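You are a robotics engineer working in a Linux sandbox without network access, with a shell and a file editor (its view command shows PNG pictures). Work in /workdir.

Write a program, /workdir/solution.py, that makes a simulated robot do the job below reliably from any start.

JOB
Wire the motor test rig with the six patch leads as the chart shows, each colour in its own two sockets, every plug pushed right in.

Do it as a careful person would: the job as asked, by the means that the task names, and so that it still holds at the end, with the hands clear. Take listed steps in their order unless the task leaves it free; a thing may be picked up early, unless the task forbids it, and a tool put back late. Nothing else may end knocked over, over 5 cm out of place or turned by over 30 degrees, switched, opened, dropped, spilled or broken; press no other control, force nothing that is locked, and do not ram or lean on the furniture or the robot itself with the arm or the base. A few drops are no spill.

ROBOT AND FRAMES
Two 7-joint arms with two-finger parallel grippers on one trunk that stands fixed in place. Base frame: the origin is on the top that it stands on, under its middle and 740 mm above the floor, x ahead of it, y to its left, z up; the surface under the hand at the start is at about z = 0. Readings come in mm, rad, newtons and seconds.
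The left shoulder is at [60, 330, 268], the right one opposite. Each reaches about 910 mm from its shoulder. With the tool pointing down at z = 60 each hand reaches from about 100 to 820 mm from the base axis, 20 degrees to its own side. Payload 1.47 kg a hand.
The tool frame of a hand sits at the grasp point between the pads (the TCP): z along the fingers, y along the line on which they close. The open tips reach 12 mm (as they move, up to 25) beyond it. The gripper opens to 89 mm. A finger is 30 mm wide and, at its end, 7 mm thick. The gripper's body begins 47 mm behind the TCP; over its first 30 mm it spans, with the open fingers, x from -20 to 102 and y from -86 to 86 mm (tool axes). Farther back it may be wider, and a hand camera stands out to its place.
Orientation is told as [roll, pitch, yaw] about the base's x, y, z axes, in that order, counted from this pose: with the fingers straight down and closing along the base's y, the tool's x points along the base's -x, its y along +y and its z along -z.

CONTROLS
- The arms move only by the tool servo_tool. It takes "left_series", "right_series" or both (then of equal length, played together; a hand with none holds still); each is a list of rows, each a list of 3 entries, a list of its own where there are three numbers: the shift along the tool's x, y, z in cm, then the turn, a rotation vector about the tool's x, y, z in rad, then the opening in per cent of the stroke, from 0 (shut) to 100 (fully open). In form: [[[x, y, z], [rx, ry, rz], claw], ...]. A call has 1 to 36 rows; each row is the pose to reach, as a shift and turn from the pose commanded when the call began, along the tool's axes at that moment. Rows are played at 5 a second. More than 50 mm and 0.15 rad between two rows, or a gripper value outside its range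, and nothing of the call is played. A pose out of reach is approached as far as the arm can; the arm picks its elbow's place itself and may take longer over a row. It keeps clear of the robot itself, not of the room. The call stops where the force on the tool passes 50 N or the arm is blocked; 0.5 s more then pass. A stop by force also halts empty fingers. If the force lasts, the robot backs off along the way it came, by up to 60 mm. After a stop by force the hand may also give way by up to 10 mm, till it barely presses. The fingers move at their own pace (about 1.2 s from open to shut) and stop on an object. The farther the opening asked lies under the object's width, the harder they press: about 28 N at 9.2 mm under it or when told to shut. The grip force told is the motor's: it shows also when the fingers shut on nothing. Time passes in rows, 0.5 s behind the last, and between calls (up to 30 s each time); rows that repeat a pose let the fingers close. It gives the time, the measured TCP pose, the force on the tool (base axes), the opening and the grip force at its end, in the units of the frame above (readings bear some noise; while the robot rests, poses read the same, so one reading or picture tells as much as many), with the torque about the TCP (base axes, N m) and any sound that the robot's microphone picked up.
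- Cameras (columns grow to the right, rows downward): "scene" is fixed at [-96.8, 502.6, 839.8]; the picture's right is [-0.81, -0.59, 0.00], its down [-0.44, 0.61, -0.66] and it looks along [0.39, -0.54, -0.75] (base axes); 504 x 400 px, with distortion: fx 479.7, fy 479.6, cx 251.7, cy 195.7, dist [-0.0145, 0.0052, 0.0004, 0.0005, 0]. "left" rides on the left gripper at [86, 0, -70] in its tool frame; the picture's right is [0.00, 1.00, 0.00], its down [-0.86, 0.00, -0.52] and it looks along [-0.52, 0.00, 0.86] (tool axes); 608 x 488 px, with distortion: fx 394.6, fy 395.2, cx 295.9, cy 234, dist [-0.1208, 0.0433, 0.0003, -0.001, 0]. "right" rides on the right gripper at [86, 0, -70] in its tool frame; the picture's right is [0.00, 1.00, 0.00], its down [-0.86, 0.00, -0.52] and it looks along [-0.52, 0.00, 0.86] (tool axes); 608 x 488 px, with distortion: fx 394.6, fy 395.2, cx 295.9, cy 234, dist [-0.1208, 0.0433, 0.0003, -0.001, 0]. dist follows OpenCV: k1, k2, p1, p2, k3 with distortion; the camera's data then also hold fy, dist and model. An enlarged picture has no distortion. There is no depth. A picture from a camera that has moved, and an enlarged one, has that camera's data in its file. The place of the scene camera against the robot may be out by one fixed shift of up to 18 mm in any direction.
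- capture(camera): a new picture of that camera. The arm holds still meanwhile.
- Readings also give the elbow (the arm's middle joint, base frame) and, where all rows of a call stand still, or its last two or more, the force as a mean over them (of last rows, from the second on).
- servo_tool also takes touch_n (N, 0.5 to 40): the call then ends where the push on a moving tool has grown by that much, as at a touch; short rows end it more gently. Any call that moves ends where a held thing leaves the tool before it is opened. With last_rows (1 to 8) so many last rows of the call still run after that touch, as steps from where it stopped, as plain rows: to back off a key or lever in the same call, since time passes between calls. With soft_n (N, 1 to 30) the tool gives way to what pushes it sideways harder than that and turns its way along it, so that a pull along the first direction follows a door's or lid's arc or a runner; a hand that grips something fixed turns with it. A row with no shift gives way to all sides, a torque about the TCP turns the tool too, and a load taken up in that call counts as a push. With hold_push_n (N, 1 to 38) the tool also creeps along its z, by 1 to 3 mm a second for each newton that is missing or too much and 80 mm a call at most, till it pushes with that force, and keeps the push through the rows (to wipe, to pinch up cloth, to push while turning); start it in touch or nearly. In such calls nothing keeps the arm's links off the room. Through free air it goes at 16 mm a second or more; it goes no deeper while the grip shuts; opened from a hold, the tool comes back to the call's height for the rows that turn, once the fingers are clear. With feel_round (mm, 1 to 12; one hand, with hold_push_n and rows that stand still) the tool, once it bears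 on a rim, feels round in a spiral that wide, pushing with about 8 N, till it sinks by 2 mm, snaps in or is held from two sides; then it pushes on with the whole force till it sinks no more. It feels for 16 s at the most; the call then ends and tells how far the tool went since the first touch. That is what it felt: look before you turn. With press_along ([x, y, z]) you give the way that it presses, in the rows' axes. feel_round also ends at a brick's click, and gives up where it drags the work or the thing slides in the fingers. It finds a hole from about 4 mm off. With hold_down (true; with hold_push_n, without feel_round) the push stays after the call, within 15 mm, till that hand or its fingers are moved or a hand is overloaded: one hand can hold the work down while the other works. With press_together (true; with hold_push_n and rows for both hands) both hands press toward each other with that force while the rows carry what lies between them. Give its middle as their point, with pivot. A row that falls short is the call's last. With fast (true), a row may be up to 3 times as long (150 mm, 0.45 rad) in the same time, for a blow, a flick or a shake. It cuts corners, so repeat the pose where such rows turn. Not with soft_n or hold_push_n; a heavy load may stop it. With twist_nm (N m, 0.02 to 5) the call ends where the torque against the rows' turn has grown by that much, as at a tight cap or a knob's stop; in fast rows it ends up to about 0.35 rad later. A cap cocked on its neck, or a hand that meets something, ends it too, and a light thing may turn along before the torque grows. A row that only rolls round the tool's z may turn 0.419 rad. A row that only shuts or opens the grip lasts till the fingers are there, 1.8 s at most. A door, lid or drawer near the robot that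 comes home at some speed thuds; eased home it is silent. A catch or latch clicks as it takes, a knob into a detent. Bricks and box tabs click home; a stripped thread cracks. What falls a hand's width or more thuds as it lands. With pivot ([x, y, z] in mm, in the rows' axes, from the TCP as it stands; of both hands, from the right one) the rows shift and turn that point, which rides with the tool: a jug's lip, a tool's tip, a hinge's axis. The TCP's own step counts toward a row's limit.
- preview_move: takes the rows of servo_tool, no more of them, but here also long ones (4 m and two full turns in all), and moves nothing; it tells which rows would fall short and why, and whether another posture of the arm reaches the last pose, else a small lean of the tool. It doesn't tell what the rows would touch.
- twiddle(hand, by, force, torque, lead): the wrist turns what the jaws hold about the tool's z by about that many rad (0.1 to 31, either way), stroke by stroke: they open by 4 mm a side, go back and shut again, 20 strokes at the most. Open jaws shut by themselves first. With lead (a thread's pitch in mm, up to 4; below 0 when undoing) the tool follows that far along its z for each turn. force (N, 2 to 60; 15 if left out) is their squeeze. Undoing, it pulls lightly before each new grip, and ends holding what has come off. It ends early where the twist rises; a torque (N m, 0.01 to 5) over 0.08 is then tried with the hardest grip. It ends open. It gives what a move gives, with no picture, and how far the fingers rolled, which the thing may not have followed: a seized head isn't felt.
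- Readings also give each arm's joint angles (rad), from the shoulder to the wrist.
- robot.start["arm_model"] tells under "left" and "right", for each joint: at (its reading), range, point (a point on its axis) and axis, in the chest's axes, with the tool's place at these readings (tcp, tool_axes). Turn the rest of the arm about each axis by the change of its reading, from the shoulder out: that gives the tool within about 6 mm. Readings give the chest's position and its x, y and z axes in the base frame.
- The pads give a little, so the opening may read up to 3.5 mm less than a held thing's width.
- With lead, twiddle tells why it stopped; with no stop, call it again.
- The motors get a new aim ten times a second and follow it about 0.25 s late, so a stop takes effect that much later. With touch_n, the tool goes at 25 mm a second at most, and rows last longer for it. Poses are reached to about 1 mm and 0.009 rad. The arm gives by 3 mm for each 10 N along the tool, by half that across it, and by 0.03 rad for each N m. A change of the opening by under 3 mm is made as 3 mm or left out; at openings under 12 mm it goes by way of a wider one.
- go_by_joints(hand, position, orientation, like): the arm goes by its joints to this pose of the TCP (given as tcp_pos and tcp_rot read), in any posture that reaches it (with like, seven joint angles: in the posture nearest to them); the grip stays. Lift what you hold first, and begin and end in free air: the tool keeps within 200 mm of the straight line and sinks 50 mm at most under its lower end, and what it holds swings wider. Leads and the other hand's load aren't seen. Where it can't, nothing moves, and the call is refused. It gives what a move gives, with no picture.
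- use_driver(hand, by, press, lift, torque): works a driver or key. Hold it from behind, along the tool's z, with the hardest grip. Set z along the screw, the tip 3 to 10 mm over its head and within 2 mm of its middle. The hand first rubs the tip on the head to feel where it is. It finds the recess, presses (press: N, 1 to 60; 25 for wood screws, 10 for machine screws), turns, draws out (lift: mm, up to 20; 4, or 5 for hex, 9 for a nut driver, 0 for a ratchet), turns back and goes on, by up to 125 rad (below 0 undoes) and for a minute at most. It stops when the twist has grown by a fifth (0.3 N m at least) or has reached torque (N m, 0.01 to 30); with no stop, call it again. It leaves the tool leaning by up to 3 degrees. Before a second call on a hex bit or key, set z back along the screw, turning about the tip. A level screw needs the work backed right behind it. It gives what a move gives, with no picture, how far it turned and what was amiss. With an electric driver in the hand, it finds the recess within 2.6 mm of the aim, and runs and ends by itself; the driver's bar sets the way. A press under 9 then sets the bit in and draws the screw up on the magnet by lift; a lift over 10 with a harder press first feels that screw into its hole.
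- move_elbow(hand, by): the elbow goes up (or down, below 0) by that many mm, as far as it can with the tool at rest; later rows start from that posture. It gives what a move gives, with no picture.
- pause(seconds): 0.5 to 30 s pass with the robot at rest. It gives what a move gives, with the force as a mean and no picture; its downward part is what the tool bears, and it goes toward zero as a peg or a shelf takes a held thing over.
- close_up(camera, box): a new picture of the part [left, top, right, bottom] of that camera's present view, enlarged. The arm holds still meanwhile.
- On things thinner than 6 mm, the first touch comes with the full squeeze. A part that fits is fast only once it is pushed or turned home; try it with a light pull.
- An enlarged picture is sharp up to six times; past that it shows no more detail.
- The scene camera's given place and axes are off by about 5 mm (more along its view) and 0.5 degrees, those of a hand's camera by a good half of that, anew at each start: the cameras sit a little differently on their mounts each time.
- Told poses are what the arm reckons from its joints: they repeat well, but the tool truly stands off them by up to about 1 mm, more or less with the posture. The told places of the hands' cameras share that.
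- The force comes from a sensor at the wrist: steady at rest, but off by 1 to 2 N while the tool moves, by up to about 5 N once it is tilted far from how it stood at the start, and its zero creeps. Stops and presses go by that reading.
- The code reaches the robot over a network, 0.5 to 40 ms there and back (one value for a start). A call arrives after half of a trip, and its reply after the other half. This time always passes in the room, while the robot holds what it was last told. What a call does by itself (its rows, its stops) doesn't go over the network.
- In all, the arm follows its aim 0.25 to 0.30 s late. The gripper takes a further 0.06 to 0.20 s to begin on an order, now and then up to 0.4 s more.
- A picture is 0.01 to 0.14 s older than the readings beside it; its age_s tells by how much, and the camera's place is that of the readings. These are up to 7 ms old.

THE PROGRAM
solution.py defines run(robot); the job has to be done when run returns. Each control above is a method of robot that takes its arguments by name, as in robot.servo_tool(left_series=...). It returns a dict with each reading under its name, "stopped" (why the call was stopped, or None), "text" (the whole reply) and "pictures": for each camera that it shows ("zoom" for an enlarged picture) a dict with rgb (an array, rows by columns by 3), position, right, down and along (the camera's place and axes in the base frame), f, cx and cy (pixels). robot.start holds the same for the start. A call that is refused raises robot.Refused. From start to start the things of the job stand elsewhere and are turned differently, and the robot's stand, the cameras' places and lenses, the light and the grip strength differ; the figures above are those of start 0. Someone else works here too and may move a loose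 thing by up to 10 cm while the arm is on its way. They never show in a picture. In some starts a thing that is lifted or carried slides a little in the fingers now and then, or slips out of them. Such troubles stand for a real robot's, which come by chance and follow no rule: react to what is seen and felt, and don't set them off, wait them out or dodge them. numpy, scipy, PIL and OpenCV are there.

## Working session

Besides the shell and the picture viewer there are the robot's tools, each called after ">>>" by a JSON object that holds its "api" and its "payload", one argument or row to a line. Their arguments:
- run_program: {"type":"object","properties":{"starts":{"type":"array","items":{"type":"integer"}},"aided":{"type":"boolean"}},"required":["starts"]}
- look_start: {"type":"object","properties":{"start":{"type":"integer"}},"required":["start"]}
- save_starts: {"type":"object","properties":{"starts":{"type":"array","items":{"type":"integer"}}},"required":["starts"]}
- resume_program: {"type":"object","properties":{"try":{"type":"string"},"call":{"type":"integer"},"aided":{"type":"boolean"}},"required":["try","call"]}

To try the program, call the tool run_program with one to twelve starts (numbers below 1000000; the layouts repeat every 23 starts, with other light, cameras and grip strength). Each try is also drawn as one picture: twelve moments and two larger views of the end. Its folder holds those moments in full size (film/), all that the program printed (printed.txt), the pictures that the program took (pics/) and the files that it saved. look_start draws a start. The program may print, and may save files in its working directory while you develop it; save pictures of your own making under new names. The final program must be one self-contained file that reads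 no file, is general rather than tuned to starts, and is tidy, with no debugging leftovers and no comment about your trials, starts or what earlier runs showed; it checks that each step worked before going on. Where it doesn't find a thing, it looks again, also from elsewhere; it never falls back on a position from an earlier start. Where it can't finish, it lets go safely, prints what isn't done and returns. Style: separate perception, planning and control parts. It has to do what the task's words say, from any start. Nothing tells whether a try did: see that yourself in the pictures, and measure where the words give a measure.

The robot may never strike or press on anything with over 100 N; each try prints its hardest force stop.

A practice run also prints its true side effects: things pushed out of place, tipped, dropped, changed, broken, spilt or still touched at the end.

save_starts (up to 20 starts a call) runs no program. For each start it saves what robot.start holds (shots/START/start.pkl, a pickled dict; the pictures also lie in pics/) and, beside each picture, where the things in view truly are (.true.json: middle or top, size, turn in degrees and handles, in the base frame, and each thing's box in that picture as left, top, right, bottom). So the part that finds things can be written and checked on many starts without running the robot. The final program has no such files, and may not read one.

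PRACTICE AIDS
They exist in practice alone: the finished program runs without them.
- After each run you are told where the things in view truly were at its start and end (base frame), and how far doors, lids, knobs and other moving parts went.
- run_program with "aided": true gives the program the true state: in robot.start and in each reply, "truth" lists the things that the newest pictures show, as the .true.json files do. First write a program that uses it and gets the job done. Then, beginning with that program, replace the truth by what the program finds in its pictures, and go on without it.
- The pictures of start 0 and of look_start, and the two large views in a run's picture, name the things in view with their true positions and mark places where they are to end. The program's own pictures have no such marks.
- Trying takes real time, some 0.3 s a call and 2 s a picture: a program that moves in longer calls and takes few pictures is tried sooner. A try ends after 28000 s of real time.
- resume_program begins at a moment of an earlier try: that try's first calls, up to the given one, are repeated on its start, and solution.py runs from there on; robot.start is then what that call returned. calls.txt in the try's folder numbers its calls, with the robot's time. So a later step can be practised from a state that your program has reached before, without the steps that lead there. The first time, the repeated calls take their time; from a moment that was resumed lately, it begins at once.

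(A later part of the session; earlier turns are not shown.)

```bash
cd /workdir; cat src/g_arm.py src/h_moves.py src/i_grasp.py
```

```text
# ======================================================================
# Planning: the arms' kinematics and the room round them
# ======================================================================

CAMERA_PLACE = np.array([86.0, 0.0, -70.0])
CAMERA_AXES = np.column_stack([[0, 1, 0], unit([-0.856, 0, -0.517]), unit([-0.517, 0, 0.856])])
FINGER_HALF_WIDTH, FINGER_THICKNESS = 15.0, 7.0


def finger_reach(opening):
    """How far the finger ends stand beyond the TCP."""
    return float(np.interp(opening, [0, 12, 25, 53, 89], [24.2, 24.8, 24.6, 21.7, 11.8]))


def hand_boxes(opening):
    """The gripper as boxes in the tool's axes: x from, x to, y from, y to, z from, z to."""
    gap, end = opening / 2, finger_reach(opening)
    finger = [(-15, 15, gap, gap + FINGER_THICKNESS, end - 39, end),
              (-8, 8, gap, gap + 13.5, end - 39, end - 9),
              (-14, 14, gap + 3, gap + 19, -47, end - 39),
              (-7, 7, gap + 15, gap + 32, -47, end - 48),
              (-7, 7, gap + 30, 0.68 * gap + 56, -62, -36)]
    mirrored = [(x0, x1, -y1, -y0, z0, z1) for x0, x1, y0, y1, z0, z1 in finger]
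    body = [(-22, 31, -54, 54, -77, -47), (-36, 37, -54, 54, -160, -77), (-56, -30, -30, 30, -121, -83),
            (74, 97, -13, 13, -88, -65), (85, 109, -13, 13, -100, -78)]
    return np.array(finger + mirrored + body, float)


def hand_points(opening, spacing=12.0):
    """Points along the edges and end faces of the gripper's boxes."""
    points = []
    for box in hand_boxes(opening):
        size = spacing * (1.0 if box[5] > -45 else 2.0)
        ticks = [np.linspace(box[2 * i], box[2 * i + 1], int(np.ceil((box[2 * i + 1] - box[2 * i]) / size)) + 1)
                 for i in range(3)]
        inside = grid(*ticks)
        faces = (inside == box[0::2]) | (inside == box[1::2])
        points.append(inside[(faces.sum(1) >= 2) | (inside[:, 2] == box[5])])
    return np.vstack(points)


class Kinematics:
    """One arm's joints, for many postures at once."""

    def __init__(self, start, hand):
        model, chest = start["arm_model"][hand], np.array(start["chest position"], float)
        axes = np.array(start["chest axes"], float)
        self.rest, self.limits = np.array(model["at"]), np.array(model["range"])
        self.points, self.axes = np.array(model["point"]) @ axes + chest, unit(np.array(model["axis"]) @ axes)
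        self.tcp, self.tool = np.array(model["tcp"]) @ axes + chest, (np.array(model["tool_axes"]) @ axes).T
        self.crosses = [np.cross(np.eye(3), axis) for axis in self.axes]
        self.shoulder, self.sense = self.points[0], np.sign(self.axes[0, 2])

    def forward(self, joints):
        """TCPs, tool frames, and a point on and the direction of each joint's axis."""
        frame, shift = np.tile(np.eye(3), (len(joints), 1, 1)), np.zeros((len(joints), 3))
        points, axes = np.empty((2, len(joints), 7, 3))
        change = (joints - self.rest)[..., None, None]
        for i, cross in enumerate(self.crosses):
            points[:, i], axes[:, i] = frame @ self.points[i] + shift, frame @ self.axes[i]
            frame = frame @ (np.eye(3) + np.sin(change[:, i]) * cross + (1 - np.cos(change[:, i])) * (cross @ cross))
            shift = points[:, i] - frame @ self.points[i]
        return frame @ self.tcp + shift, frame @ self.tool, points, axes

    def approach(self, joints, poses, rounds):
        """Least joint motion toward the poses, as the servo makes it; and the error before the last round."""
        frames = frames_of(poses)
        for _ in range(rounds):
            tcp, tool, points, axes = self.forward(joints)
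            error = np.hstack([(poses[..., :3] - tcp) / 300,
                               Rotation.from_matrix(frames @ tool.swapaxes(1, 2)).as_rotvec()])
            rates = np.concatenate([np.cross(axes, tcp[:, None] - points) / 300, axes], -1)
            change = (rates @ np.linalg.solve(rates.swapaxes(1, 2) @ rates + 1e-3 * np.eye(6), error[..., None]))[..., 0]
            joints = joints + change * np.minimum(1, 0.6 / (np.abs(change).max(1, keepdims=True) + 1e-9))
        return joints, np.linalg.norm(error, axis=1)

    def postures(self, poses, present):
        """Various postures that reach the poses, and the number of the pose that each belongs to."""
        seeds = np.array([(-swivel, 0.1, swivel, 1.9, wrist, 1.1, 0.0)
                          for swivel in (-1.4, -0.7, 0.0, 0.7, 1.4) for wrist in (-1.5, 0.0, 1.5)])
        bearing = heading(poses[:, :3] - 250 * frames_of(poses)[:, :, 2] - self.shoulder)
        joints = seeds + (self.sense * bearing)[:, None, None] * np.eye(7)[0]
        joints = np.concatenate([joints, np.tile(present, (len(poses), 1, 1))], 1)
        numbers = np.repeat(np.arange(len(poses)), joints.shape[1])
        joints, wanted = joints.reshape(-1, 7), poses[numbers]
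        spin = Rotation.from_matrix(self.forward(joints)[1].swapaxes(1, 2) @ frames_of(wanted)).as_quat()
        joints[:, 6] += self.sense * 2 * np.arctan2(spin[:, 2], spin[:, 3])
        joints, error = self.approach(joints, wanted, 12)
        joints[:, 0::2] = wrap(joints[:, 0::2])
        good = (error < 0.003) & (self.joint_margin(joints) > 0)
        joints, numbers = joints[good], numbers[good]
        _, first = np.unique(np.c_[numbers, np.round(joints / 0.35)], axis=0, return_index=True)
        return joints[first], numbers[first]

    def joint_margin(self, joints):
        """Distance from the joints' limits, a stretched elbow and an upper arm laid far back, as mm."""
        free = np.minimum(joints - self.limits[:, 0], self.limits[:, 1] - joints).min(-1)
        return 250 * (np.minimum.reduce([free, joints[..., 3] - 0.45, joints[..., 1] + 1.35]) - 0.04)

    LINK_RADII = np.array([66, 66, 62, 56, 60, 62, 58, 56, 56, 50, 48, 50, 58, 50, 46, 62, 54, 30, 24, 34, 34], float)
    HAND_SPHERES = np.array([(0, 0, -110), (0, 0, -55), (90, 0, -82), (0, 0, 2), (0, 50, -18), (0, -50, -18)], float)
    UPPER_ARM, FOREARM, WRIST_AND_HAND, HAND, WHOLE = slice(0, 5), slice(8, 10), slice(11, 21), slice(15, 21), slice(0, 21)

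    def spheres(self, joints):
        """Centres of the spheres that stand for the links, their side housings and the hand."""
        tcp, tool, points, axes = self.forward(joints)
        shoulder, upper, elbow, wrist, flange = (points[:, i] for i in (0, 2, 3, 4, 6))
        rise, forearm = upper - shoulder, axes[:, 4] * ((elbow - wrist) * axes[:, 4]).sum(-1, keepdims=True)
        links = [shoulder, shoulder + 65 * axes[:, 1], shoulder + 0.3 * rise + 55 * axes[:, 1],
                 shoulder + 0.45 * rise, shoulder + 0.8 * rise, elbow + 18 * axes[:, 3], elbow - 55 * axes[:, 3],
                 wrist + 0.8 * forearm - 55 * axes[:, 3], wrist + 0.78 * forearm, wrist + 0.55 * forearm,
                 wrist + 0.3 * forearm - 20 * axes[:, 5], wrist - 55 * axes[:, 5], wrist,
                 flange - 105 * tool[:, :, 2], flange - 35 * tool[:, :, 2]]
        return np.concatenate([np.stack(links, 1), self.HAND_SPHERES @ tool.swapaxes(1, 2) + tcp[:, None]], 1)

    @classmethod
    def apart(cls, centres, part, other_centres, other_part):
        """Least clearance between two parts, of one arm or of both, for each posture."""
        a, b = centres[:, part], other_centres[:, other_part]
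        squares = (a ** 2).sum(-1)[:, :, None] + (b ** 2).sum(-1)[:, None] - 2 * a @ b.swapaxes(1, 2)
        return (np.sqrt(np.maximum(squares, 0)) - cls.LINK_RADII[part, None] - cls.LINK_RADII[other_part]).min((1, 2))


def segment_distance(points, a, b):
    along = np.clip((points - a) @ (b - a) / ((b - a) @ (b - a) + 1e-9), 0, 1)
    return np.linalg.norm(points - a - along[..., None] * (b - a), axis=-1)


class Room:
    """Clearances from the furniture and from the robot itself; `joints` holds both arms' present postures."""

    POST = [((0, 0, 0), (0, 0, 70), 52), ((55, 0, 90), (-90, 0, 90), 40),
            ((-24, 0, 100), (-165, 0, 720), 24), ((-165, 0, 720), (-60, 0, 980), 60)]
    LEAD_HEIGHT = 25.0

    def __init__(self, rig, kinematics, joints):
        self.rig, self.kinematics, self.joints = rig, kinematics, joints
        self.lead = None  # the room taken by a lead that hangs from a hand: two ends and a radius
        self.chart = Chart(rig.to_base([135.0, 0.0, 0.0]), rig.place[2], half_width=290.0)
        self.columns = {hand: [(lifted(k.shoulder, 0), k.shoulder, 50), (lifted(k.shoulder, -50),) * 2 + (82,)]
                        for hand, k in kinematics.items()}

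    def with_posture(self, hand, joints):
        """The room as it would be with one arm in another posture."""
        room = copy.copy(self)
        room.joints = {**self.joints, hand: joints}
        return room

    def furniture_distance(self, points):
        """Distance from the table, the blocks on it, the chart and the walls; below zero inside them."""
        local = self.rig.to_local(points)
        x, y, z = local[..., 0], local[..., 1], local[..., 2]
        distance = np.minimum.reduce([z, y - SIDE_WALL_Y, BACK_WALL_X - x, self.chart.distance(points)])
        for x0, x1, y0, y1, top in BLOCKS:
            block = corner_distance(np.maximum(x0 - x, x - x1), np.maximum(y0 - y, y - y1), z - top)
            distance = np.minimum(distance, block)
        return distance

    def stand_distance(self, points, hands=HANDS):
        """Distance from the robot's post and the arms' columns."""
        capsules = self.POST + [capsule for hand in hands for capsule in self.columns[hand]]
        return np.min([segment_distance(points, np.array(a, float), np.array(b, float)) - r for a, b, r in capsules], 0)

    def is_open_ground(self, eye, point):
        """Whether a point is one where a lead can lie, with neither the chart nor the robot's stand before it."""
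        local = self.rig.to_local(point)
        sight = np.linspace(point, eye, 80)
        return bool(not within(TRAY, local) and not within(NEIGHBOURS[0], local) and not within(MOTOR, local, -6)
                    and SIDE_WALL_Y < local[1] and local[0] < BACK_WALL_X and self.stand_distance(sight).min() > 0
                    and not self.chart.hides(eye, point))

    def arm_margin(self, hand, joints, with_hand=False):
        """Least clearance of each posture; the leads, and the hand against the furniture, count only if asked."""
        arm, other = self.kinematics[hand], other_hand(hand)
        centres, radii = arm.spheres(joints), arm.LINK_RADII
        fixed = np.minimum(self.furniture_distance(centres), self.stand_distance(centres, [other]))
        fixed[:, 8:] = np.minimum(fixed[:, 8:], self.stand_distance(centres[:, 8:], [hand]))
        fixed[:, arm.HAND] += -self.LEAD_HEIGHT if with_hand else np.inf
        if with_hand and self.lead:
            fixed = np.minimum(fixed, segment_distance(centres, *self.lead[:2]) - self.lead[2])
        return np.minimum.reduce([
            (fixed - radii).min(1), arm.joint_margin(joints),
            arm.apart(centres, arm.WRIST_AND_HAND, centres, arm.UPPER_ARM), arm.apart(centres, arm.HAND, centres, arm.FOREARM),
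            arm.apart(centres, arm.WHOLE, self.kinematics[other].spheres(self.joints[other][None]), arm.WHOLE) - 15])

    def arms_apart(self, postures):
        """Clearance between the arms; `postures` holds as many for the one hand as for the other."""
        left, right = (self.kinematics[hand].spheres(postures[hand]) for hand in HANDS)
        return Kinematics.apart(left, Kinematics.WHOLE, right, Kinematics.WHOLE) - 15

    def robot_hides(self, hand, joints, eyes, points):
        """For each posture of an arm and its camera's place: which of the points lie behind a part of the robot."""
        arm, other = self.kinematics[hand], other_hand(hand)
        still = list(zip(self.kinematics[other].spheres(self.joints[other][None])[0], arm.LINK_RADII))
        for a, b, radius in self.POST + [column[0] for column in self.columns.values()]:
            count = int(np.linalg.norm(np.subtract(b, a)) / radius) + 2
            still += [(centre, radius) for centre in np.linspace(a, b, count)]
        centres = np.concatenate([arm.spheres(joints)[:, :12], np.tile([c for c, _ in still], (len(joints), 1, 1))], 1)
        radii = np.r_[arm.LINK_RADII[:12], [r for _, r in still]]
        sights, offsets = points - eyes[:, None], centres - eyes[:, None]
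        along = np.clip(unit(sights) @ offsets.swapaxes(1, 2), 0, np.linalg.norm(sights, axis=-1, keepdims=True))
        beside = (offsets ** 2).sum(-1)[:, None] - 2 * along * (unit(sights) @ offsets.swapaxes(1, 2)) + along ** 2
        return (beside < radii ** 2).any(-1)


# ======================================================================
# Planning: moves through free air, and where to look from
# ======================================================================

SIGHT = unit(CAMERA_AXES @ [0.0, -0.22, 1.0])
JOINT_WEIGHTS = np.array([1.0, 1.0, 1.0, 1.0, 0.8, 0.8, 0.6])
SAFE_MARGIN = 20.0


def travel_cost(start, goals):
    change = np.abs(goals - start) * JOINT_WEIGHTS
    return change.max(-1) + 0.15 * change.sum(-1)


def tightness(margin):
    """A cost that grows as a clearance shrinks."""
    return np.where(margin > 0, (np.maximum(45 - margin, 0) / 22) ** 2, np.inf)


def free_path(room, hand, goal, rng):
    """Postures that lead to the goal by straight joint moves, or None."""
    start = room.joints[hand]
    need = min(SAFE_MARGIN, *(room.arm_margin(hand, np.array([start, goal]), True) - 3))

    def clear(a, b):
        a, b = (x.copy() for x in np.broadcast_arrays(np.atleast_2d(a), np.atleast_2d(b)))
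        good = np.ones(len(a), bool)
        for shares in (np.arange(1, 4) / 4, np.arange(1, 16, 2) / 16, np.r_[2:32:8, 6:32:8, 1:32:2] / 32):
            if good.any():
                between = a[good, None] + shares[:, None] * (b - a)[good, None]
                good[good] = room.arm_margin(hand, between.reshape(-1, 7), True).reshape(-1, len(shares)).min(1) > need
        return good

    if clear(start, goal)[0]:
        return [goal]
    spread = rng.uniform(0.1, 0.9, (500, 1))
    vias = start + rng.uniform(0, 1, (500, 1)) * (goal - start) + spread * rng.normal(size=(500, 7))
    vias = vias[room.arm_margin(hand, vias, True) > SAFE_MARGIN + 10]
    vias = vias[np.argsort(travel_cost(start, vias) + travel_cost(vias, goal))[:160]]
    from_start, to_goal = clear(start, vias), clear(vias, goal)
    if (from_start & to_goal).any():
        return [vias[from_start & to_goal][0], goal]
    for first in vias[from_start][:25]:
        seconds = vias[to_goal][:25]
        linked = clear(first, seconds) if len(seconds) else np.zeros(0, bool)
        if linked.any():
            return [first, seconds[linked][0], goal]
    return None


def in_picture(poses, points):
    """For each pose, which points the hand camera shows clear of the open fingers."""
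    local = (points - carried(poses, CAMERA_PLACE[None])) @ (frames_of(poses) @ CAMERA_AXES)
    x, y = (local[..., i] / np.maximum(local[..., 2], 1.0) for i in range(2))
    return (np.abs(x) < 0.74) & (y > -0.58) & (y < 0.11)


def look_choices(room, hand, points, distance, toward=-UP, unlike=()):
    """Postures for a look at some points along about `toward`, with their costs; `unlike` lists earlier views."""
    points = np.atleast_2d(points)
    angles = grid([-0.4, 0.0, 0.4], np.arange(-1.05, 1.8, 0.35), np.arange(12) * np.pi / 6)
    poses = pose_with(CAMERA_PLACE + distance * SIGHT, points.mean(0), angles)
    sights = frames_of(poses) @ SIGHT
    costs = 5.0 * np.arccos(np.clip(sights @ toward, -1, 1)) ** 2 + 12.0 * (1 - in_picture(poses, points).mean(1))
    for earlier in unlike:
        before = unit(points.mean(0) - earlier.position)
        costs += 14.0 * np.maximum(0.5 - np.arccos(np.clip(sights @ before, -1, 1)), 0)
    best = np.argsort(costs)[:60]
    joints, numbers = room.kinematics[hand].postures(poses[best], room.joints[hand])
    numbers = best[numbers]
    if len(joints) == 0:
        return joints, np.zeros(0)
    hidden = room.robot_hides(hand, joints, carried(poses[numbers], CAMERA_PLACE[None])[:, 0], points)
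    return joints, (costs[numbers] + 12.0 * hidden.mean(1) + 0.6 * travel_cost(room.joints[hand], joints)
                    + tightness(room.arm_margin(hand, joints, True)))


def side_look_choices(room, hand, held, pose):
    """Postures for a look at the plug that the other hand holds at a pose, about along the line on which it closes."""
    plug, closing = held.carried_to(pose), frames_of(pose)[:, 1]
    options = [look_choices(room, hand, [plug.tip, plug.tip - 10 * plug.pin], distance, unit(side * closing - 0.45 * UP))
               for distance in (260.0, 380.0) for side in (1, -1)]
    return np.vstack([joints for joints, _ in options]), np.concatenate([costs for _, costs in options])


def parking_choices(room, hand):
    """Upright postures that leave the bench to the other arm, with their costs."""
    arm = room.kinematics[hand]
    bearings = np.sign(arm.shoulder[1]) * arm.sense * np.array([0.0, 0.3, 0.6, 0.9])
    joints = np.array([[bearing, -0.45, 0.0, 1.5, 0.0, 1.9, 0.0] for bearing in bearings])
    joints[:, 6] = np.clip(room.joints[hand][6], -2.0, 2.0)
    return joints, 0.5 * (0.9 - np.abs(bearings)) + tightness(room.arm_margin(hand, joints, True))


def cleared_for(room, hand):
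    """The room as it will be once the other arm is parked."""
    other = other_hand(hand)
    joints, costs = parking_choices(room.with_posture(hand, parking_choices(room, hand)[0][-1]), other)
    return room.with_posture(other, joints[costs.argmin()])

# ======================================================================
# Planning: how to take hold of a plug or a cable
# ======================================================================
# A plug is held by the upper half of its body, with the fingers slanting by up to 62 degrees to the pin.
# So one that lies flat can be picked up and then stood in a socket without a change of grip.

OPENING, AIR_OPENING, FINGER_END, PAD_INSET = 18.0, 25.0, 24.8, 1.0
HAND_POINTS = hand_points(OPENING)
PLUG_SPHERES = np.array([(0, 0, z, BODY_RADIUS) for z in (-13, -8, -3, 2, 7)] + [(0, 0, z, 2) for z in (12, 18, 24)])
BOOT_SPHERES = np.array([(7, 0, 0, 3.1), (10, 0, 0, 2.85), (13, 0, 0, 2.6), (16, 0, 0, 2.35)])


def finger_gaps(points, radii, inner, opening):
    """How far spheres, in the tool's axes, are from the room that the fingers sweep between two openings."""
    x, y, z = np.abs(points[..., 0]), np.abs(points[..., 1]), points[..., 2]
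    gaps = [corner_distance(x - x1, np.maximum(inner / 2 - y, y - y1), z - z1) for _, x1, _, y1, _, z1 in hand_boxes(opening)[:2]]
    return (np.minimum(*gaps) - radii).min(-1)


def furniture_costs(room, poses):
    """The cost of the hand's nearness to the furniture; the fingertips may come down on a surface."""
    points = carried(poses, HAND_POINTS)
    tips = HAND_POINTS[:, 2] > 15
    beside = room.furniture_distance(points[:, tips] + 3 * UP).min(1) - 2.2
    rest = np.minimum(room.furniture_distance(points[:, ~tips]), room.stand_distance(points[:, ~tips]) - 8).min(1)
    return np.where((beside > 0) & (rest > 3.5), np.clip(1 - rest / 12, 0, 1) ** 2, np.inf)


def plug_costs(poses, others):
    """The cost of the hand's coming down on or near other plugs."""
    if not others:
        return np.zeros(len(poses))
    points = carried(poses, HAND_POINTS)
    places = np.vstack([[p.top + 3 * p.pin, p.origin + 5 * p.pin, p.tip - 6 * p.pin - 3 * UP] for p in others])
    across, nearest = cKDTree(places[:, :2]).query(points[..., :2])
    gaps = np.hypot(across, np.maximum(points[..., 2] - places[nearest, 2], 0)).min(1) - BODY_RADIUS
    return 4.0 * np.clip(1 - gaps / 7, 0, 1.5) ** 2


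def clutter_costs(clutter, rig, poses, inner, opening):
    """The cost of leads under the fingers, or between them and what they are to close on."""
    ys = np.arange(inner, opening / 2 + FINGER_THICKNESS + 0.6, 1.7)
    faces = np.vstack([grid(np.linspace(-15, 15, 16), ys, [FINGER_END]), grid([-15, 15], ys, FINGER_END - np.arange(2, 16, 2)),
                       grid(np.linspace(-8, 8, 7), opening / 2 + np.array([10, 13]), [FINGER_END - 9])])
    faces = np.vstack([faces, faces * [1, -1, 1]])
    points = carried(poses, faces)
    telling = (points[..., 2] < rig.height(points) + 4.5) | (np.abs(faces[:, 1]) < opening / 2)
    under, near = (np.clip((clutter.heights(points, margin) - points[..., 2]) / 2, 0, 1) for margin in (0, 2.5))
    return ((0.05 * under + 0.006 * near) * (1 + 3 * telling)).sum(1)


def rolled_down(plug):
    """A lying plug as it will be once a finger has come down on its slanting boot; and the angle that it rolls."""
    side = unit(np.cross(UP, plug.pin))
    side *= np.sign(side @ plug.boot)
    angle = heading(side @ plug.frame)
    if abs(plug.pin[2]) > 0.5 or plug.boot[2] < 0 or abs(angle) > np.radians(58):
        return plug, 0.0
    return Plug(plug.origin - 1.0 * abs(angle) * side, plug.frame @ turn(angle * UP), plug.score), abs(angle)


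def sphere_centres(plug, table):
    return table[:, :3] @ plug.frame.T + plug.origin


def in_tool(poses, points):
    """Points in the tool's axes at each pose."""
    return (points - poses[:, None, :3]) @ frames_of(poses)


def body_grasps(plug, spins, opening):
    """Poses of the tool for holding a plug such that it can be set in a socket; for each, the length along which the
    pads bear, their gap from the boot as they shut, and a cost."""
    slant, spin, depth, across = grid(np.radians([0, 20, 35, 45, 55, 62]), spins, [-5, -3.4, -1.5, 0.5, 3], [-4, 0, 2.5, 4.5, 7]).T
    y = level(spin) @ plug.frame.T
    u = np.cross(y, plug.pin)
    cos, sin = np.cos(slant)[:, None], np.sin(slant)[:, None]
    frames = np.stack([cos * u - sin * plug.pin, y, sin * u + cos * plug.pin], -1)
    poses = pose_of(plug.origin + depth[:, None] * plug.pin - across[:, None] * frames[:, :, 0] - FINGER_END * frames[:, :, 2], frames)
    axis = in_tool(poses, plug.origin + np.arange(BODY_TOP + 1.125, BODY_FOOT - 1, 0.25)[:, None] * plug.pin)
    contact = 0.25 * ((np.abs(axis[..., 0]) < FINGER_HALF_WIDTH - 0.8) & (axis[..., 2] < FINGER_END - PAD_INSET)).sum(1)
    overhang = depth + (across + FINGER_HALF_WIDTH) * np.sin(slant) - BODY_FOOT
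    boot_gap = finger_gaps(in_tool(poses, sphere_centres(plug, BOOT_SPHERES)), BOOT_SPHERES[:, 3], 2 * BODY_RADIUS, opening)
    costs = 0.1 * np.maximum(overhang - 2, 0) ** 2 + 0.3 * slant ** 2
    good = (contact > 6.5) & (overhang < 6.5) & (boot_gap > -1.3)
    return poses[good], contact[good], boot_gap[good], costs[good]


def plug_grasps(room, plug, clutter, others):
    """Poses of the tool for taking a plug from above, with their costs."""
    level_spin = heading(np.cross(UP, plug.pin) @ plug.frame) if plug.tilt > 0.5 else 0.0
    poses, contact, boot_gap, costs = body_grasps(plug, level_spin + np.radians(np.r_[0:360:15, -7, 7, 173, 187]), OPENING)
    boot_way, body_way = (np.min([finger_gaps(in_tool(poses, sphere_centres(plug, table) - rise * UP), table[:, 3], OPENING, OPENING)
                                  for rise in range(3, 34, 5)], 0) for table in (BOOT_SPHERES, PLUG_SPHERES))
    costs += (np.maximum(12 - contact, 0) / 3.5) ** 2 + 0.15 * np.maximum(1.0 - boot_gap, 0) + 0.2 * np.maximum(3.0 - body_way, 0)
    good = (boot_way > -0.5) & (body_way > 1.2) & (frames_of(poses)[:, 2, 2] < -0.45)
    poses, costs = poses[good], costs[good]
    if len(poses):
        costs += furniture_costs(room, poses)
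    poses, costs = poses[np.isfinite(costs)], costs[np.isfinite(costs)]
    if len(poses):
        costs += plug_costs(poses, others)
    if len(poses) and clutter:
        costs += clutter_costs(clutter, room.rig, poses, BODY_RADIUS + 1.5, OPENING)
    return varied_best(poses, costs, 14 if plug.tilt > 0.5 else 36)


def hanging_grasps(plug, cable):
    """Poses of the tool for taking a plug that hangs by its cable, coming in along the fingers; with their costs."""
    poses, contact, boot_gap, costs = body_grasps(plug, np.radians(np.arange(0, 360, 15)), AIR_OPENING)
    costs += (np.maximum(15 - contact, 0) / 4.5) ** 2 + 0.5 * np.maximum(2.5 - boot_gap, 0)
    points = in_tool(poses, cable[1:])
    x, y, z = points[..., 0], np.abs(points[..., 1]), points[..., 2]
    shutting = finger_gaps(points, CABLE_RADIUS, 2 * BODY_RADIUS, AIR_OPENING)
    sweeping = np.min([corner_distance(np.maximum(x0 - x, x - x1), np.maximum(y0 - y, y - y1), z - z1)
                       for x0, x1, y0, y1, _, z1 in hand_boxes(AIR_OPENING) if y1 > 0], 0) - CABLE_RADIUS
    wanted = 3.0 + 0.08 * np.linalg.norm(cable[1:] - plug.origin, axis=1)
    costs += 0.25 * np.maximum(3 - shutting, 0) + 2.5 * (np.maximum(1 - sweeping / wanted, 0) ** 2).max(1)
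    upward = np.maximum(frames_of(poses)[:, 2, 2] + 0.2, 0)
    return varied_best(poses, costs + 4.0 * upward ** 2, 24)


def cable_pinches(room, clutter, colour, plug, others):
    """Points of the cable near a plug, the best first: (point, tool poses, their costs)."""
    points = clutter.points[colour]
    points = points[segment_distance(points, plug.top, plug.tip) > 17]
    places, ways, costs = [plug.boot_end + 2 * plug.boot], [plug.boot], [3.0 * (plug.score < SURE_SCORE)]
    for point in points[np.unique(np.round(points[:, :2] / 5), axis=0, return_index=True)[1]]:
        near = points[np.linalg.norm((points - point)[:, :2], axis=1) < 7]
        if len(near) > 12:
            _, spreads, axes = np.linalg.svd((near - near.mean(0))[:, :2], full_matrices=False)
            places.append(near.mean(0))
            ways.append(axes[0])
            costs.append(0.5 + np.linalg.norm(places[-1] - plug.boot_end) / 25 + 3 * spreads[1] / spreads[0])
    options = []
    for place, way, cost in zip(places, ways, costs):
        turned, pitch, offset = grid([0, np.pi, 0.3, -0.3, np.pi + 0.3, np.pi - 0.3], [0, -0.35, 0.35], [-11, -5, 0, 5, 11]).T
        angles = np.c_[0 * pitch, pitch, heading(way) + turned]
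        poses = np.array([pose_with(np.array([x, 0, FINGER_END]), place - 9 * UP, a) for x, a in zip(offset, angles)])
        tips = carried(poses, HAND_POINTS[HAND_POINTS[:, 2] > 15])
        poses = raised(poses, np.maximum((room.rig.height(tips, 1.0) - tips[..., 2]).max(1), 0))
        depth = FINGER_END - np.einsum("nj,nj->n", place - poses[:, :3], frames_of(poses)[:, :, 2])
        total = (cost + np.where(depth > 1.0, np.maximum(3 - depth, 0) / 4, np.inf) + 2 * pitch ** 2 + np.abs(np.sin(turned))
                 + furniture_costs(room, poses) + plug_costs(poses, others + [plug])
                 + 0.5 * clutter_costs(clutter, room.rig, poses, OPENING / 2, OPENING))
        options.append((place, *varied_best(poses, total, 6)))
    return sorted((option for option in options if len(option[2])), key=lambda option: option[2][0])


def varied_best(poses, costs, count):
    """The cheapest poses, leaving out those that are much like a cheaper one."""
    frames, kept = frames_of(poses) if len(poses) else [], []
    for k in np.argsort(costs):
        like = [j for j in kept if np.linalg.norm(frames[j] - frames[k]) < min(0.15 + 0.05 * len(kept), 0.7)
                and np.linalg.norm(poses[j, :3] - poses[k, :3]) < 20]
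        if not like and np.isfinite(costs[k]) and len(kept) < count:
            kept.append(k)
    return poses[kept], costs[kept]
```

```bash
cd /workdir; cat src/j_carry.py src/j_pair.py
```

```text
# ======================================================================
# Planning: the way of one hand with what it holds
# ======================================================================

CABLE_LENGTH = 176.0
LEAD_LENGTH = CABLE_LENGTH + 2 * BOOT_END
CARRY_Z, ENTRY_RISE = 300.0, 130.0
YAWS = np.arange(24) * np.pi / 12
UPRIGHT = np.c_[np.zeros((len(YAWS), 5)), YAWS]


def upright_angles(pin, yaws):
    """Roll, pitch and yaw of the tool that point a pin, given in the tool's axes, straight down."""
    x, y, z = TOOL_DOWN @ pin
    return np.stack(np.broadcast_arrays(np.arctan(y / z), np.arctan2(x, np.hypot(y, z)), yaws), -1)


class Line:
    """A way for the thing held. A corner is a place, the share of the hand's twist that is done by then, and the
    shares that the hand has there of its first and of its last lean."""

    def __init__(self, corners):
        corners = np.array([np.r_[corner] for corner in corners], float)
        steps, self.corners = [corners[0]], [0]
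        for a, b in itertools.pairwise(corners):
            count = int(np.ceil(max(np.linalg.norm((b - a)[:3]) / 45, *np.abs(b - a)[3:] * [14, 4, 4], 1)))
            steps += list(np.linspace(a, b, count + 1)[1:])
            self.corners.append(len(steps) - 1)
        self.points, self.twisted, self.first, self.last = np.split(np.array(steps), [3, 4, 5], 1)

    def routes(self, starts, last_leans, spins):
        """The tool's poses along the line, from each pose at which it has hold of the line's first point."""
        held = in_tool(starts, self.points[:1])[:, 0]
        leans, twists = lean_and_twist(starts)
        frames = (turn(self.first * leans[:, None] + self.last * last_leans[:, None])
                  @ turn((twists[:, None, None] + self.twisted * spins[:, None, None]) * UP) @ TOOL_DOWN)
        return pose_of(self.points - np.einsum("nkij,nj->nki", frames, held), frames)


def aloft(point):
    """A place high above a point, but not too close to the robot."""
    return np.array([max(point[0], 260.0), point[1], max(point[2], CARRY_Z)])


def peel_corners(place, far_end):
    """Corners that lift a lead off its ground by one place without dragging it; `far_end` is its other plug.

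    A plug that stands in a hole of the rack is drawn out slantwise, in line with its boot and pin, lest it wedge."""
    if far_end is None:
        return [(place, 0, 1, 0), (place + 28 * UP, 0, 1, 0), ((place + aloft(place)) / 2, 0, 0.7, 0), (aloft(place), 0.2, 0, 0)]
    span, standing = np.linalg.norm(place - far_end.origin), far_end.tilt < 0.3
    outward = unit(place - far_end.origin)
    pull = unit(unit(lifted(far_end.boot if standing else outward, 0)) + (1.55 if standing else 4.0) * UP)
    corners = [(place, 0, 1, 0), (place + 28 * UP - outward * np.clip(span - 195, 0, 8), 0, 1, 0)]
    if span > 120:
        corners.append((far_end.origin + unit(outward + pull) * min(span, 185), 0, 0.5, 0))
    return corners + [(far_end.origin + 175 * pull, 0.05, 0, 0), (far_end.origin + 245 * pull, 0.15, 0, 0),
                      (aloft(far_end.origin + 245 * pull), 0.3, 0, 0)]


def socket_corners(socket):
    """Corners that bring a plug from above a socket into it, and take the hand away again."""
    return [(socket + height * UP, 1, 0, 1) for height in (PIN_TIP + 28, BODY_FOOT, BODY_FOOT + ENTRY_RISE)]


def lay_corners(place, landing, goal):
    """Corners that set the hanging end of a lead down on `landing`, and the end that is held on `goal`."""
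    return [(place, 0, 1, 0), (aloft(place), 0.3, 0, 0), (lifted(landing, CARRY_Z), 1, 0, 0), (landing + 205 * UP, 1, 0, 0),
            (lifted(landing + 0.4 * (goal - landing), landing[2] + 130), 1, 0, 0), (goal + 45 * UP, 1, 0, 0)]


def socket_ends(room, held, socket, boot_costs, others):
    """For each of YAWS: the tool's pose with the held plug in the socket, and its cost."""
    ends = pose_with(held.origin, socket + (BODY_FOOT + 1.0) * UP, upright_angles(held.pin, YAWS))
    ends = raised(ends, np.maximum(PANEL_Z - carried(ends, HAND_POINTS)[..., 2].min(1), 0) + 0.1)
    boots = np.interp(heading(frames_of(ends) @ held.boot), YAWS, boot_costs, period=2 * np.pi)
    return ends, boots + furniture_costs(room, ends) + plug_costs(ends, others)


class Carry:
    """A planned way of a hand along a line: the tool's poses, the arm's postures, and which start and end it has."""

    def __init__(self, hand, cost, line, route, postures, start, end):
        self.hand, self.cost, self.line, self.route, self.postures = hand, cost, line, route, postures
        self.start, self.end = start, end
        self.entry = None  # the posture from which the hand comes in to take hold

    def part(self, first, last):
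        """The poses from one corner of the line to another."""
        return self.route[self.line.corners[first] + 1:self.line.corners[last] + 1]


def cheapest(carries):
    return min(filter(None, carries), key=lambda carry: carry.cost, default=None)


def track(room, hand, joints, routes, least=0.0):
    """Follows routes from postures as the servo would, while the clearance is above `least`: the postures, and the
    least clearance on the way."""
    postures, margins = np.repeat(joints[:, None], routes.shape[1], 1), np.full(len(joints), np.inf)
    for step in range(routes.shape[1]):
        alive = margins > least
        if not alive.any():
            break
        reached, error = room.kinematics[hand].approach(postures[alive, max(step - 1, 0)], routes[alive, step], 3)
        postures[alive, step] = reached
        margins[alive] = np.minimum(margins[alive], np.where(error < 0.01, room.arm_margin(hand, reached), -np.inf))
    return postures, margins


def best_carries(room, hand, line, joints, starts, costs, ends, end_costs, count=1):
    """The cheapest few ways along a line. There are, for each start, a posture, a pose, a cost and a choice of ends."""
    start, end, way = grid(range(len(joints)), range(end_costs.shape[1]), (0, 1)).astype(int).T
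    leans, twists = lean_and_twist(ends)
    spins = wrap(twists[start, end] - lean_and_twist(starts)[1][start])
    spins -= way * 2 * np.pi * np.where(spins < 0, -1, 1)
    totals = costs[start] + end_costs[start, end] + 0.06 * spins ** 2
    overturn = np.maximum(np.abs(joints[start, 6] - room.kinematics[hand].sense * spins) - 2.5, 0)
    ranks = (totals + overturn).reshape(len(joints), -1)
    ranks = (ranks + 0.1 * ranks.argsort(1).argsort(1)).ravel()
    order = np.argsort(ranks)[:min(np.isfinite(ranks).sum(), 2400)]
    found = []
    for batch in np.array_split(order, np.arange(300, len(order), 300)):
        if len(batch) == 0 or (len(found) == count and found[-1].cost < totals[batch].min() + 0.3):
            break
        routes = line.routes(starts[start[batch]], leans[start[batch], end[batch]], spins[batch])
        postures, margins = track(room, hand, joints[start[batch]], routes)
        trial = totals[batch] + 0.5 * tightness(margins - 5)
        for k in np.argsort(trial)[:count + 20]:
            if trial[k] < (found[-1].cost if len(found) == count else np.inf) and hand_is_clear(room, routes[k, 1:]):
                found.append(Carry(hand, trial[k], line, routes[k], postures[k], start[batch[k]], end[batch[k]]))
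                found = sorted(found, key=lambda carry: carry.cost)[:count]
    return found


def carries_on(room, hand, pose, line, ends=UPRIGHT, end_costs=np.zeros(len(YAWS)), count=1):
    """The cheapest few ways along a line for a hand that has hold already, at its present pose."""
    return best_carries(room, hand, line, room.joints[hand][None], pose[None], np.zeros(1), ends[None], end_costs[None], count)


def takings(room, hand, poses, costs, line, ends, end_costs, back=raised, count=1):
    """The cheapest few ways to come in to one of the poses, take hold there and follow a line."""
    joints, numbers = room.kinematics[hand].postures(poses, room.joints[hand])
    if len(joints) == 0:
        return []
    ways_in = back(poses[numbers, None], np.linspace(0, ENTRY_RISE, 4) * np.ones((len(joints), 1)))
    entries, margins = track(room, hand, joints, ways_in)
    costs = costs[numbers] + 0.1 * travel_cost(room.joints[hand], entries[:, -1]) + 0.25 * tightness(margins)
    found = best_carries(room, hand, line, joints, poses[numbers], costs, ends[numbers], end_costs[numbers], count)
    for carry in found:
        carry.entry, carry.start = entries[carry.start, -1], numbers[carry.start]
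    return found


def plan_touch(room, hand, place, others):
    """The best way for a hand to come straight down on a place with the end of its shut fingers, or else
    slanting, with their lower edge; None if there is none."""
    best, present = None, pose_of(*(part[0] for part in room.kinematics[hand].forward(room.joints[hand][None])[:2]))
    for pitch in (0.0, 0.35, 0.7, -0.35):
        if best is None or best.cost > 2.0:
            angles = grid([0.0], [pitch], YAWS[::2])
            poses = pose_with(np.array([-np.sign(pitch) * FINGER_HALF_WIDTH, 0, finger_reach(0)]), place, angles)
            costs = (furniture_costs(room, poses) + plug_costs(poses, others) + 1.5 * abs(pitch)
                     + 0.15 * np.abs(wrap(poses[:, 5] - present[5])))
            line = Line([(place + height * UP, 0, 1, 0) for height in (0, 15, 30)])
            best = cheapest([best, *takings(room, hand, poses, costs, line, poses[:, None], np.zeros((len(poses), 1)))])
    return best


def plan_showing(room, hand, pose, held):
    """A pose near the present one in which to show a held plug to the other hand's camera: (cost, pose), or None."""
    best = None
    for spin in (0.0, 0.5, -0.5, 1.0, -1.0, 1.5, -1.5):
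        showing = pose_with(held.tip, held.carried_to(pose).tip + 12 * UP, pose[3:] + spin * UP)
        route = straight_route(pose, showing, 30.0)
        postures, margins = track(room, hand, room.joints[hand][None], route[None])
        if (best is None or best[0] > 4.5) and margins[0] > 3 and hand_is_clear(room, route):
            costs = side_look_choices(room.with_posture(hand, postures[0, -1]), other_hand(hand), held, showing)[1]
            option = (costs.min(initial=np.inf) + abs(spin), showing)
            best = option if best is None or option[0] < best[0] else best
    return best


def hand_is_clear(room, route):
    """Whether the hand keeps off the furniture; what it does with its fingertips right over a socket isn't judged."""
    points = carried(route, HAND_POINTS)
    sockets = cKDTree(room.rig.to_base(SOCKET_POINTS)[:, :2]).query(points[..., :2])[0]
    judged = (HAND_POINTS[:, 2] < 0) | (sockets > 40)
    return min(room.furniture_distance(points[judged]).min(), room.stand_distance(points).min() - 8) > 3.5


def arm_can_follow(room, hand, poses, least):
    """Whether an arm keeps a clearance above `least` on its way from where it is through some poses."""
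    route = np.vstack([poses[:1]] + [straight_route(a, b, 45.0) for a, b in itertools.pairwise(poses)])
    return track(room, hand, room.joints[hand][None], route[None], least)[1][0] > least

# ======================================================================
# Planning: two hands on one lead
# ======================================================================
# One hand lifts a lead by one end, the other takes the plug that then hangs below, and together they bring both
# plugs to their sockets. So no plug ever has to be picked up from among the modules.

GOOD_COST = 5.0
CATCH_Z, HOVER_Z = 275.0, PANEL_Z + PIN_TIP + 45
DESCENT_STEPS = 20


def side_of(hand):
    return 1.0 if hand == "left" else -1.0


def top_place(hand):
    """Where a hand holds a lead up."""
    return np.array([350.0, 20.0 * side_of(hand), CATCH_Z + HANG])


def cable_course(a, b):
    """About where the cable lies between two seated plugs."""
    t = np.linspace(0, 1, 30)[:, None]
    reaches = np.arange(10, 200, 5.0)[:, None, None]
    curves = ((1 - t) ** 3 * a.boot_end + 3 * (1 - t) ** 2 * t * (a.boot_end + reaches * a.boot)
              + 3 * (1 - t) * t ** 2 * (b.boot_end + reaches * b.boot) + t ** 3 * b.boot_end)
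    lengths = np.linalg.norm(np.diff(curves, axis=1), axis=-1).sum(1)
    return curves[np.abs(lengths - CABLE_LENGTH).argmin()]


class Errand:
    """A lead's two sockets, by the hand that serves each, and how well its cable would lie for any two boot headings."""

    def __init__(self, rig, colour, names, seated):
        self.colour, self.others = colour, [plug for name, plug in seated.items() if name not in names]
        self.names = dict(zip(HANDS, sorted(names, key=lambda name: -rig.sockets[name][1])))
        self.sockets = {hand: rig.sockets[name] for hand, name in self.names.items()}
        left, right = self.sockets.values()
        empty = np.array([rig.sockets[name][:2] for name in SOCKETS if name not in seated and name not in names]).reshape(-1, 2)
        natural = np.interp(np.linalg.norm(right - left), [105, 160], np.radians([75, 50]))
        offs = wrap(YAWS - heading(right - left)), wrap(YAWS - heading(left - right))
        bends = [0.6 * (np.abs(off) - natural) ** 2 + 4.0 * np.maximum(np.abs(off) - 1.8, 0) for off in offs]
        self.table = bends[0][:, None] + bends[1] + 0.8 * np.maximum(np.outer(*np.sin(offs)), 0)
        for i, j in np.argwhere(self.table < 6.0):
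            course = cable_course(seated_plug(left, YAWS[i]), seated_plug(right, YAWS[j]))
            gaps = np.linalg.norm(course[:, None, :2] - empty, axis=-1).min(0)
            self.table[i, j] += 3.0 * np.exp(-(gaps / 25) ** 2).sum()
        self.table -= self.table.min()

    def serve_both(self, name):
        """Lets either hand serve one of the sockets."""
        if self.names["left"] != name:
            self.table = self.table.T
        socket = next(self.sockets[hand] for hand in HANDS if self.names[hand] == name)
        self.names, self.sockets = dict.fromkeys(HANDS, name), dict.fromkeys(HANDS, socket)
        self.table = np.add.outer(*[self.table.min(1)] * 2)

    def ends(self, room, hand, held):
        """For each of YAWS: the pose of a hand with its plug in its socket, and the cost if the other hand does its best."""
        return socket_ends(room, held, self.sockets[hand], self.table.min(1 if hand == "left" else 0), self.others)

    def misfit(self, left, right):
        """How much worse the cable lies between two plugs than it would with the best partner for each."""
        i, j = (int(round(heading(plug.boot) / YAWS[1])) % len(YAWS) for plug in (left, right))
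        return self.table[i, j] - self.table[i].min() - self.table[:, j].min()


def plan_lift(room, hand, errand, plug, poses, costs, far_end):
    """The best way for a hand to take a plug at one of the poses and hold the lead up, such that it can go on to its socket."""
    ends, end_costs = map(np.array, zip(*(errand.ends(room, hand, plug.seen_from(pose)) for pose in poses)))
    line = Line(peel_corners(plug.origin, far_end) + [(top_place(hand), 0.6, 0, 0)] + socket_corners(errand.sockets[hand]))
    return cheapest(takings(room, hand, poses, costs, line, ends, end_costs))


def plan_pinch(room, hand, place, poses, costs, far_end):
    """The best way for a hand to take a cable at one of the poses and hold the lead up."""
    line = Line(peel_corners(place, far_end) + [(top_place(hand), 1, 0, 0)])
    ends = np.tile(UPRIGHT[::2], (len(poses), 1, 1))
    return cheapest(takings(room, hand, poses, costs, line, ends, np.zeros(ends.shape[:2])))


def plan_turns(room, hand, pose, anchor):
    """Four poses, from the present one on, in which a hand shows a hanging lead from different sides; or None."""
    lean = lean_and_twist(pose)[0]
    line = Line([(anchor + 25 * (k % 2) * UP, k / 3, 1, 0) for k in range(4)])
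    spins = np.array([2.6, -2.6, 1.8, -1.8])
    routes = line.routes(np.tile(pose, (4, 1)), np.tile(lean, (4, 1)), spins)
    postures, margins = track(room, hand, np.tile(room.joints[hand], (4, 1)), routes)
    costs = tightness(margins) + 0.1 * postures[:, -1, 6] ** 2 - np.abs(spins)
    return routes[costs.argmin(), line.corners] if np.isfinite(costs.min()) else None


def descent_line(place, hover, socket):
    """From the air to a place over the rig, in steps that both hands take together; and on into the socket."""
    shares = np.linspace(0, 1, DESCENT_STEPS + 1)
    turned = np.minimum(shares * DESCENT_STEPS / 15, 1)
    return Line([(place + share * (hover - place), done, 1 - done, done) for share, done in zip(shares, turned)]
                + socket_corners(socket))


def plan_catch(room, holder, pose, errand, plug, cable):
    """How the hand that holds a lead at a pose is to offer the hanging plug, and how the other is to take it.

    Returns both carries, or None."""
    hand, arm = other_hand(holder), room.kinematics[other_hand(holder)]
    grasps, costs = hanging_grasps(plug, cable)
    helds = [plug.seen_from(grasp) for grasp in grasps]
    ends, end_costs = map(np.array, zip(*(errand.ends(room, hand, held) for held in helds)))
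    best = None
    for x, y, z in ((370, 70, 0), (430, 40, 0), (310, 110, 0), (380, 110, -50), (400, 110, 30)):
        if best and best[1].cost < GOOD_COST - 1.5:
            break
        place = np.array([x, y * side_of(holder), CATCH_Z + z])
        offers = carries_on(room, holder, pose, Line([(plug.origin, 0, 1, 0), (place, 1, 1, 0)]), count=2 * len(YAWS))
        if not offers:
            continue
        poses = np.vstack([moved_poses(grasps, *motion(pose, offer.route[-1])) for offer in offers])
        offer, grasp = grid(range(len(offers)), range(len(grasps))).astype(int).T
        totals = costs[grasp] + np.array([0.5 * o.cost + 0.05 * o.postures[-1, 6] ** 2 for o in offers])[offer]
        wrists = drawn_back(poses, 250.0)[:, :3]
        stretch = np.linalg.norm(wrists - arm.shoulder, axis=1)
        awkward = (np.maximum(np.abs(stretch - 470) - 150, 0) / 40 + np.maximum(70 - room.furniture_distance(wrists), 0) / 10
                   + np.maximum((wrists - place)[:, 1] * side_of(holder) + 60, 0) / 40)
        kept = np.argsort(totals + awkward + end_costs[grasp].min(1))[:160]
        offer, grasp = offer[kept], grasp[kept]
        line = descent_line(place, lifted(errand.sockets[hand], HOVER_Z), errand.sockets[hand])
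        for catch in takings(cleared_for(room, hand), hand, poses[kept], totals[kept], line, ends[grasp], end_costs[grasp],
                             drawn_back, 30):
            offered = offers[offer[catch.start]]
            postures = {holder: offered.postures[[-1, -1]], hand: np.array([catch.entry, catch.postures[0]])}
            catch.cost += 0.5 * tightness(room.arms_apart(postures).min())
            catch.held = helds[grasp[catch.start]]
            if catch.cost < (best[1].cost if best else np.inf):
                best = offered, catch
    return best


def slack(helds, routes):
    """By how much the two plugs, carried along two routes, stay within the reach of their cable."""
    left, right = (carried(routes[hand], (helds[hand].boot_end + 10 * helds[hand].boot)[None])[:, 0] for hand in HANDS)
    spans = np.linalg.norm(left - right, axis=1)
    return max(spans[0], CABLE_LENGTH - 28) + 2 - spans[1:].max()


def plan_descent(room, poses, helds, errand, first):
    """A carry for each hand from the air to its socket, or None. The `first` goes in while the other waits aside."""
    second, socket = other_hand(first), errand.sockets[first]

    def choices(hand, hover):
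        line = descent_line(helds[hand].carried_to(poses[hand]).origin, hover, errand.sockets[hand])
        return carries_on(cleared_for(room, hand), hand, poses[hand], line, *errand.ends(room, hand, helds[hand]), 20)

    best, least, firsts = None, np.inf, choices(first, lifted(socket, HOVER_Z))
    for aside, away, higher in ((0, 145, 0), (0.6, 145, 0), (-0.6, 145, 0), (0, 115, 40), (1.1, 135, 10), (-1.1, 135, 10)):
        if least < GOOD_COST:
            break
        hover = lifted(socket + away * level(heading(errand.sockets[second] - socket) + aside), HOVER_Z + higher)
        for a, b in itertools.product(firsts, choices(second, hover)):
            plugs = {c.hand: helds[c.hand].carried_to(c.route[-1]) for c in (a, b)}
            cost = a.cost + b.cost + errand.misfit(plugs["left"], plugs["right"])
            if cost < least:
                waiting, home = np.minimum(np.arange(len(a.route)), DESCENT_STEPS), a.line.corners[-2]
                room_left = slack(helds, {first: a.route[:home], second: b.route[waiting[:home]]})
                cost += 0.5 * tightness(room.arms_apart({first: a.postures, second: b.postures[waiting]}).min() + 10)
                cost += (np.minimum(room_left, 0) / 4) ** 2 if room_left > -12 else np.inf
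            if cost < least:
                best, least = {first: a, second: b}, cost
    debug("descent", round(least, 1))
    return best


def plan_release(room, hand, pose, place, plug):
    """How a hand that holds a lead at `place` is to bring that end down beside the other hand, which holds `plug`."""
    away = heading(plug.origin - room.kinematics[other_hand(hand)].forward(room.joints[other_hand(hand)][None])[2][0, 4])
    options = []
    for bearing, rise in itertools.product((away, side_of(hand) * np.pi / 2, away + 0.6, away - 0.6), (0.0, 70.0, 110.0)):
        goal = plug.origin + np.sqrt(145 ** 2 - rise ** 2) * level(bearing) + rise * UP
        for carry in carries_on(room, hand, pose, Line([(place, 0, 1, 0), (goal, 1, 0, 0)])):
            carry.cost += rise / 60
            options.append(carry)
    return cheapest(options)
```

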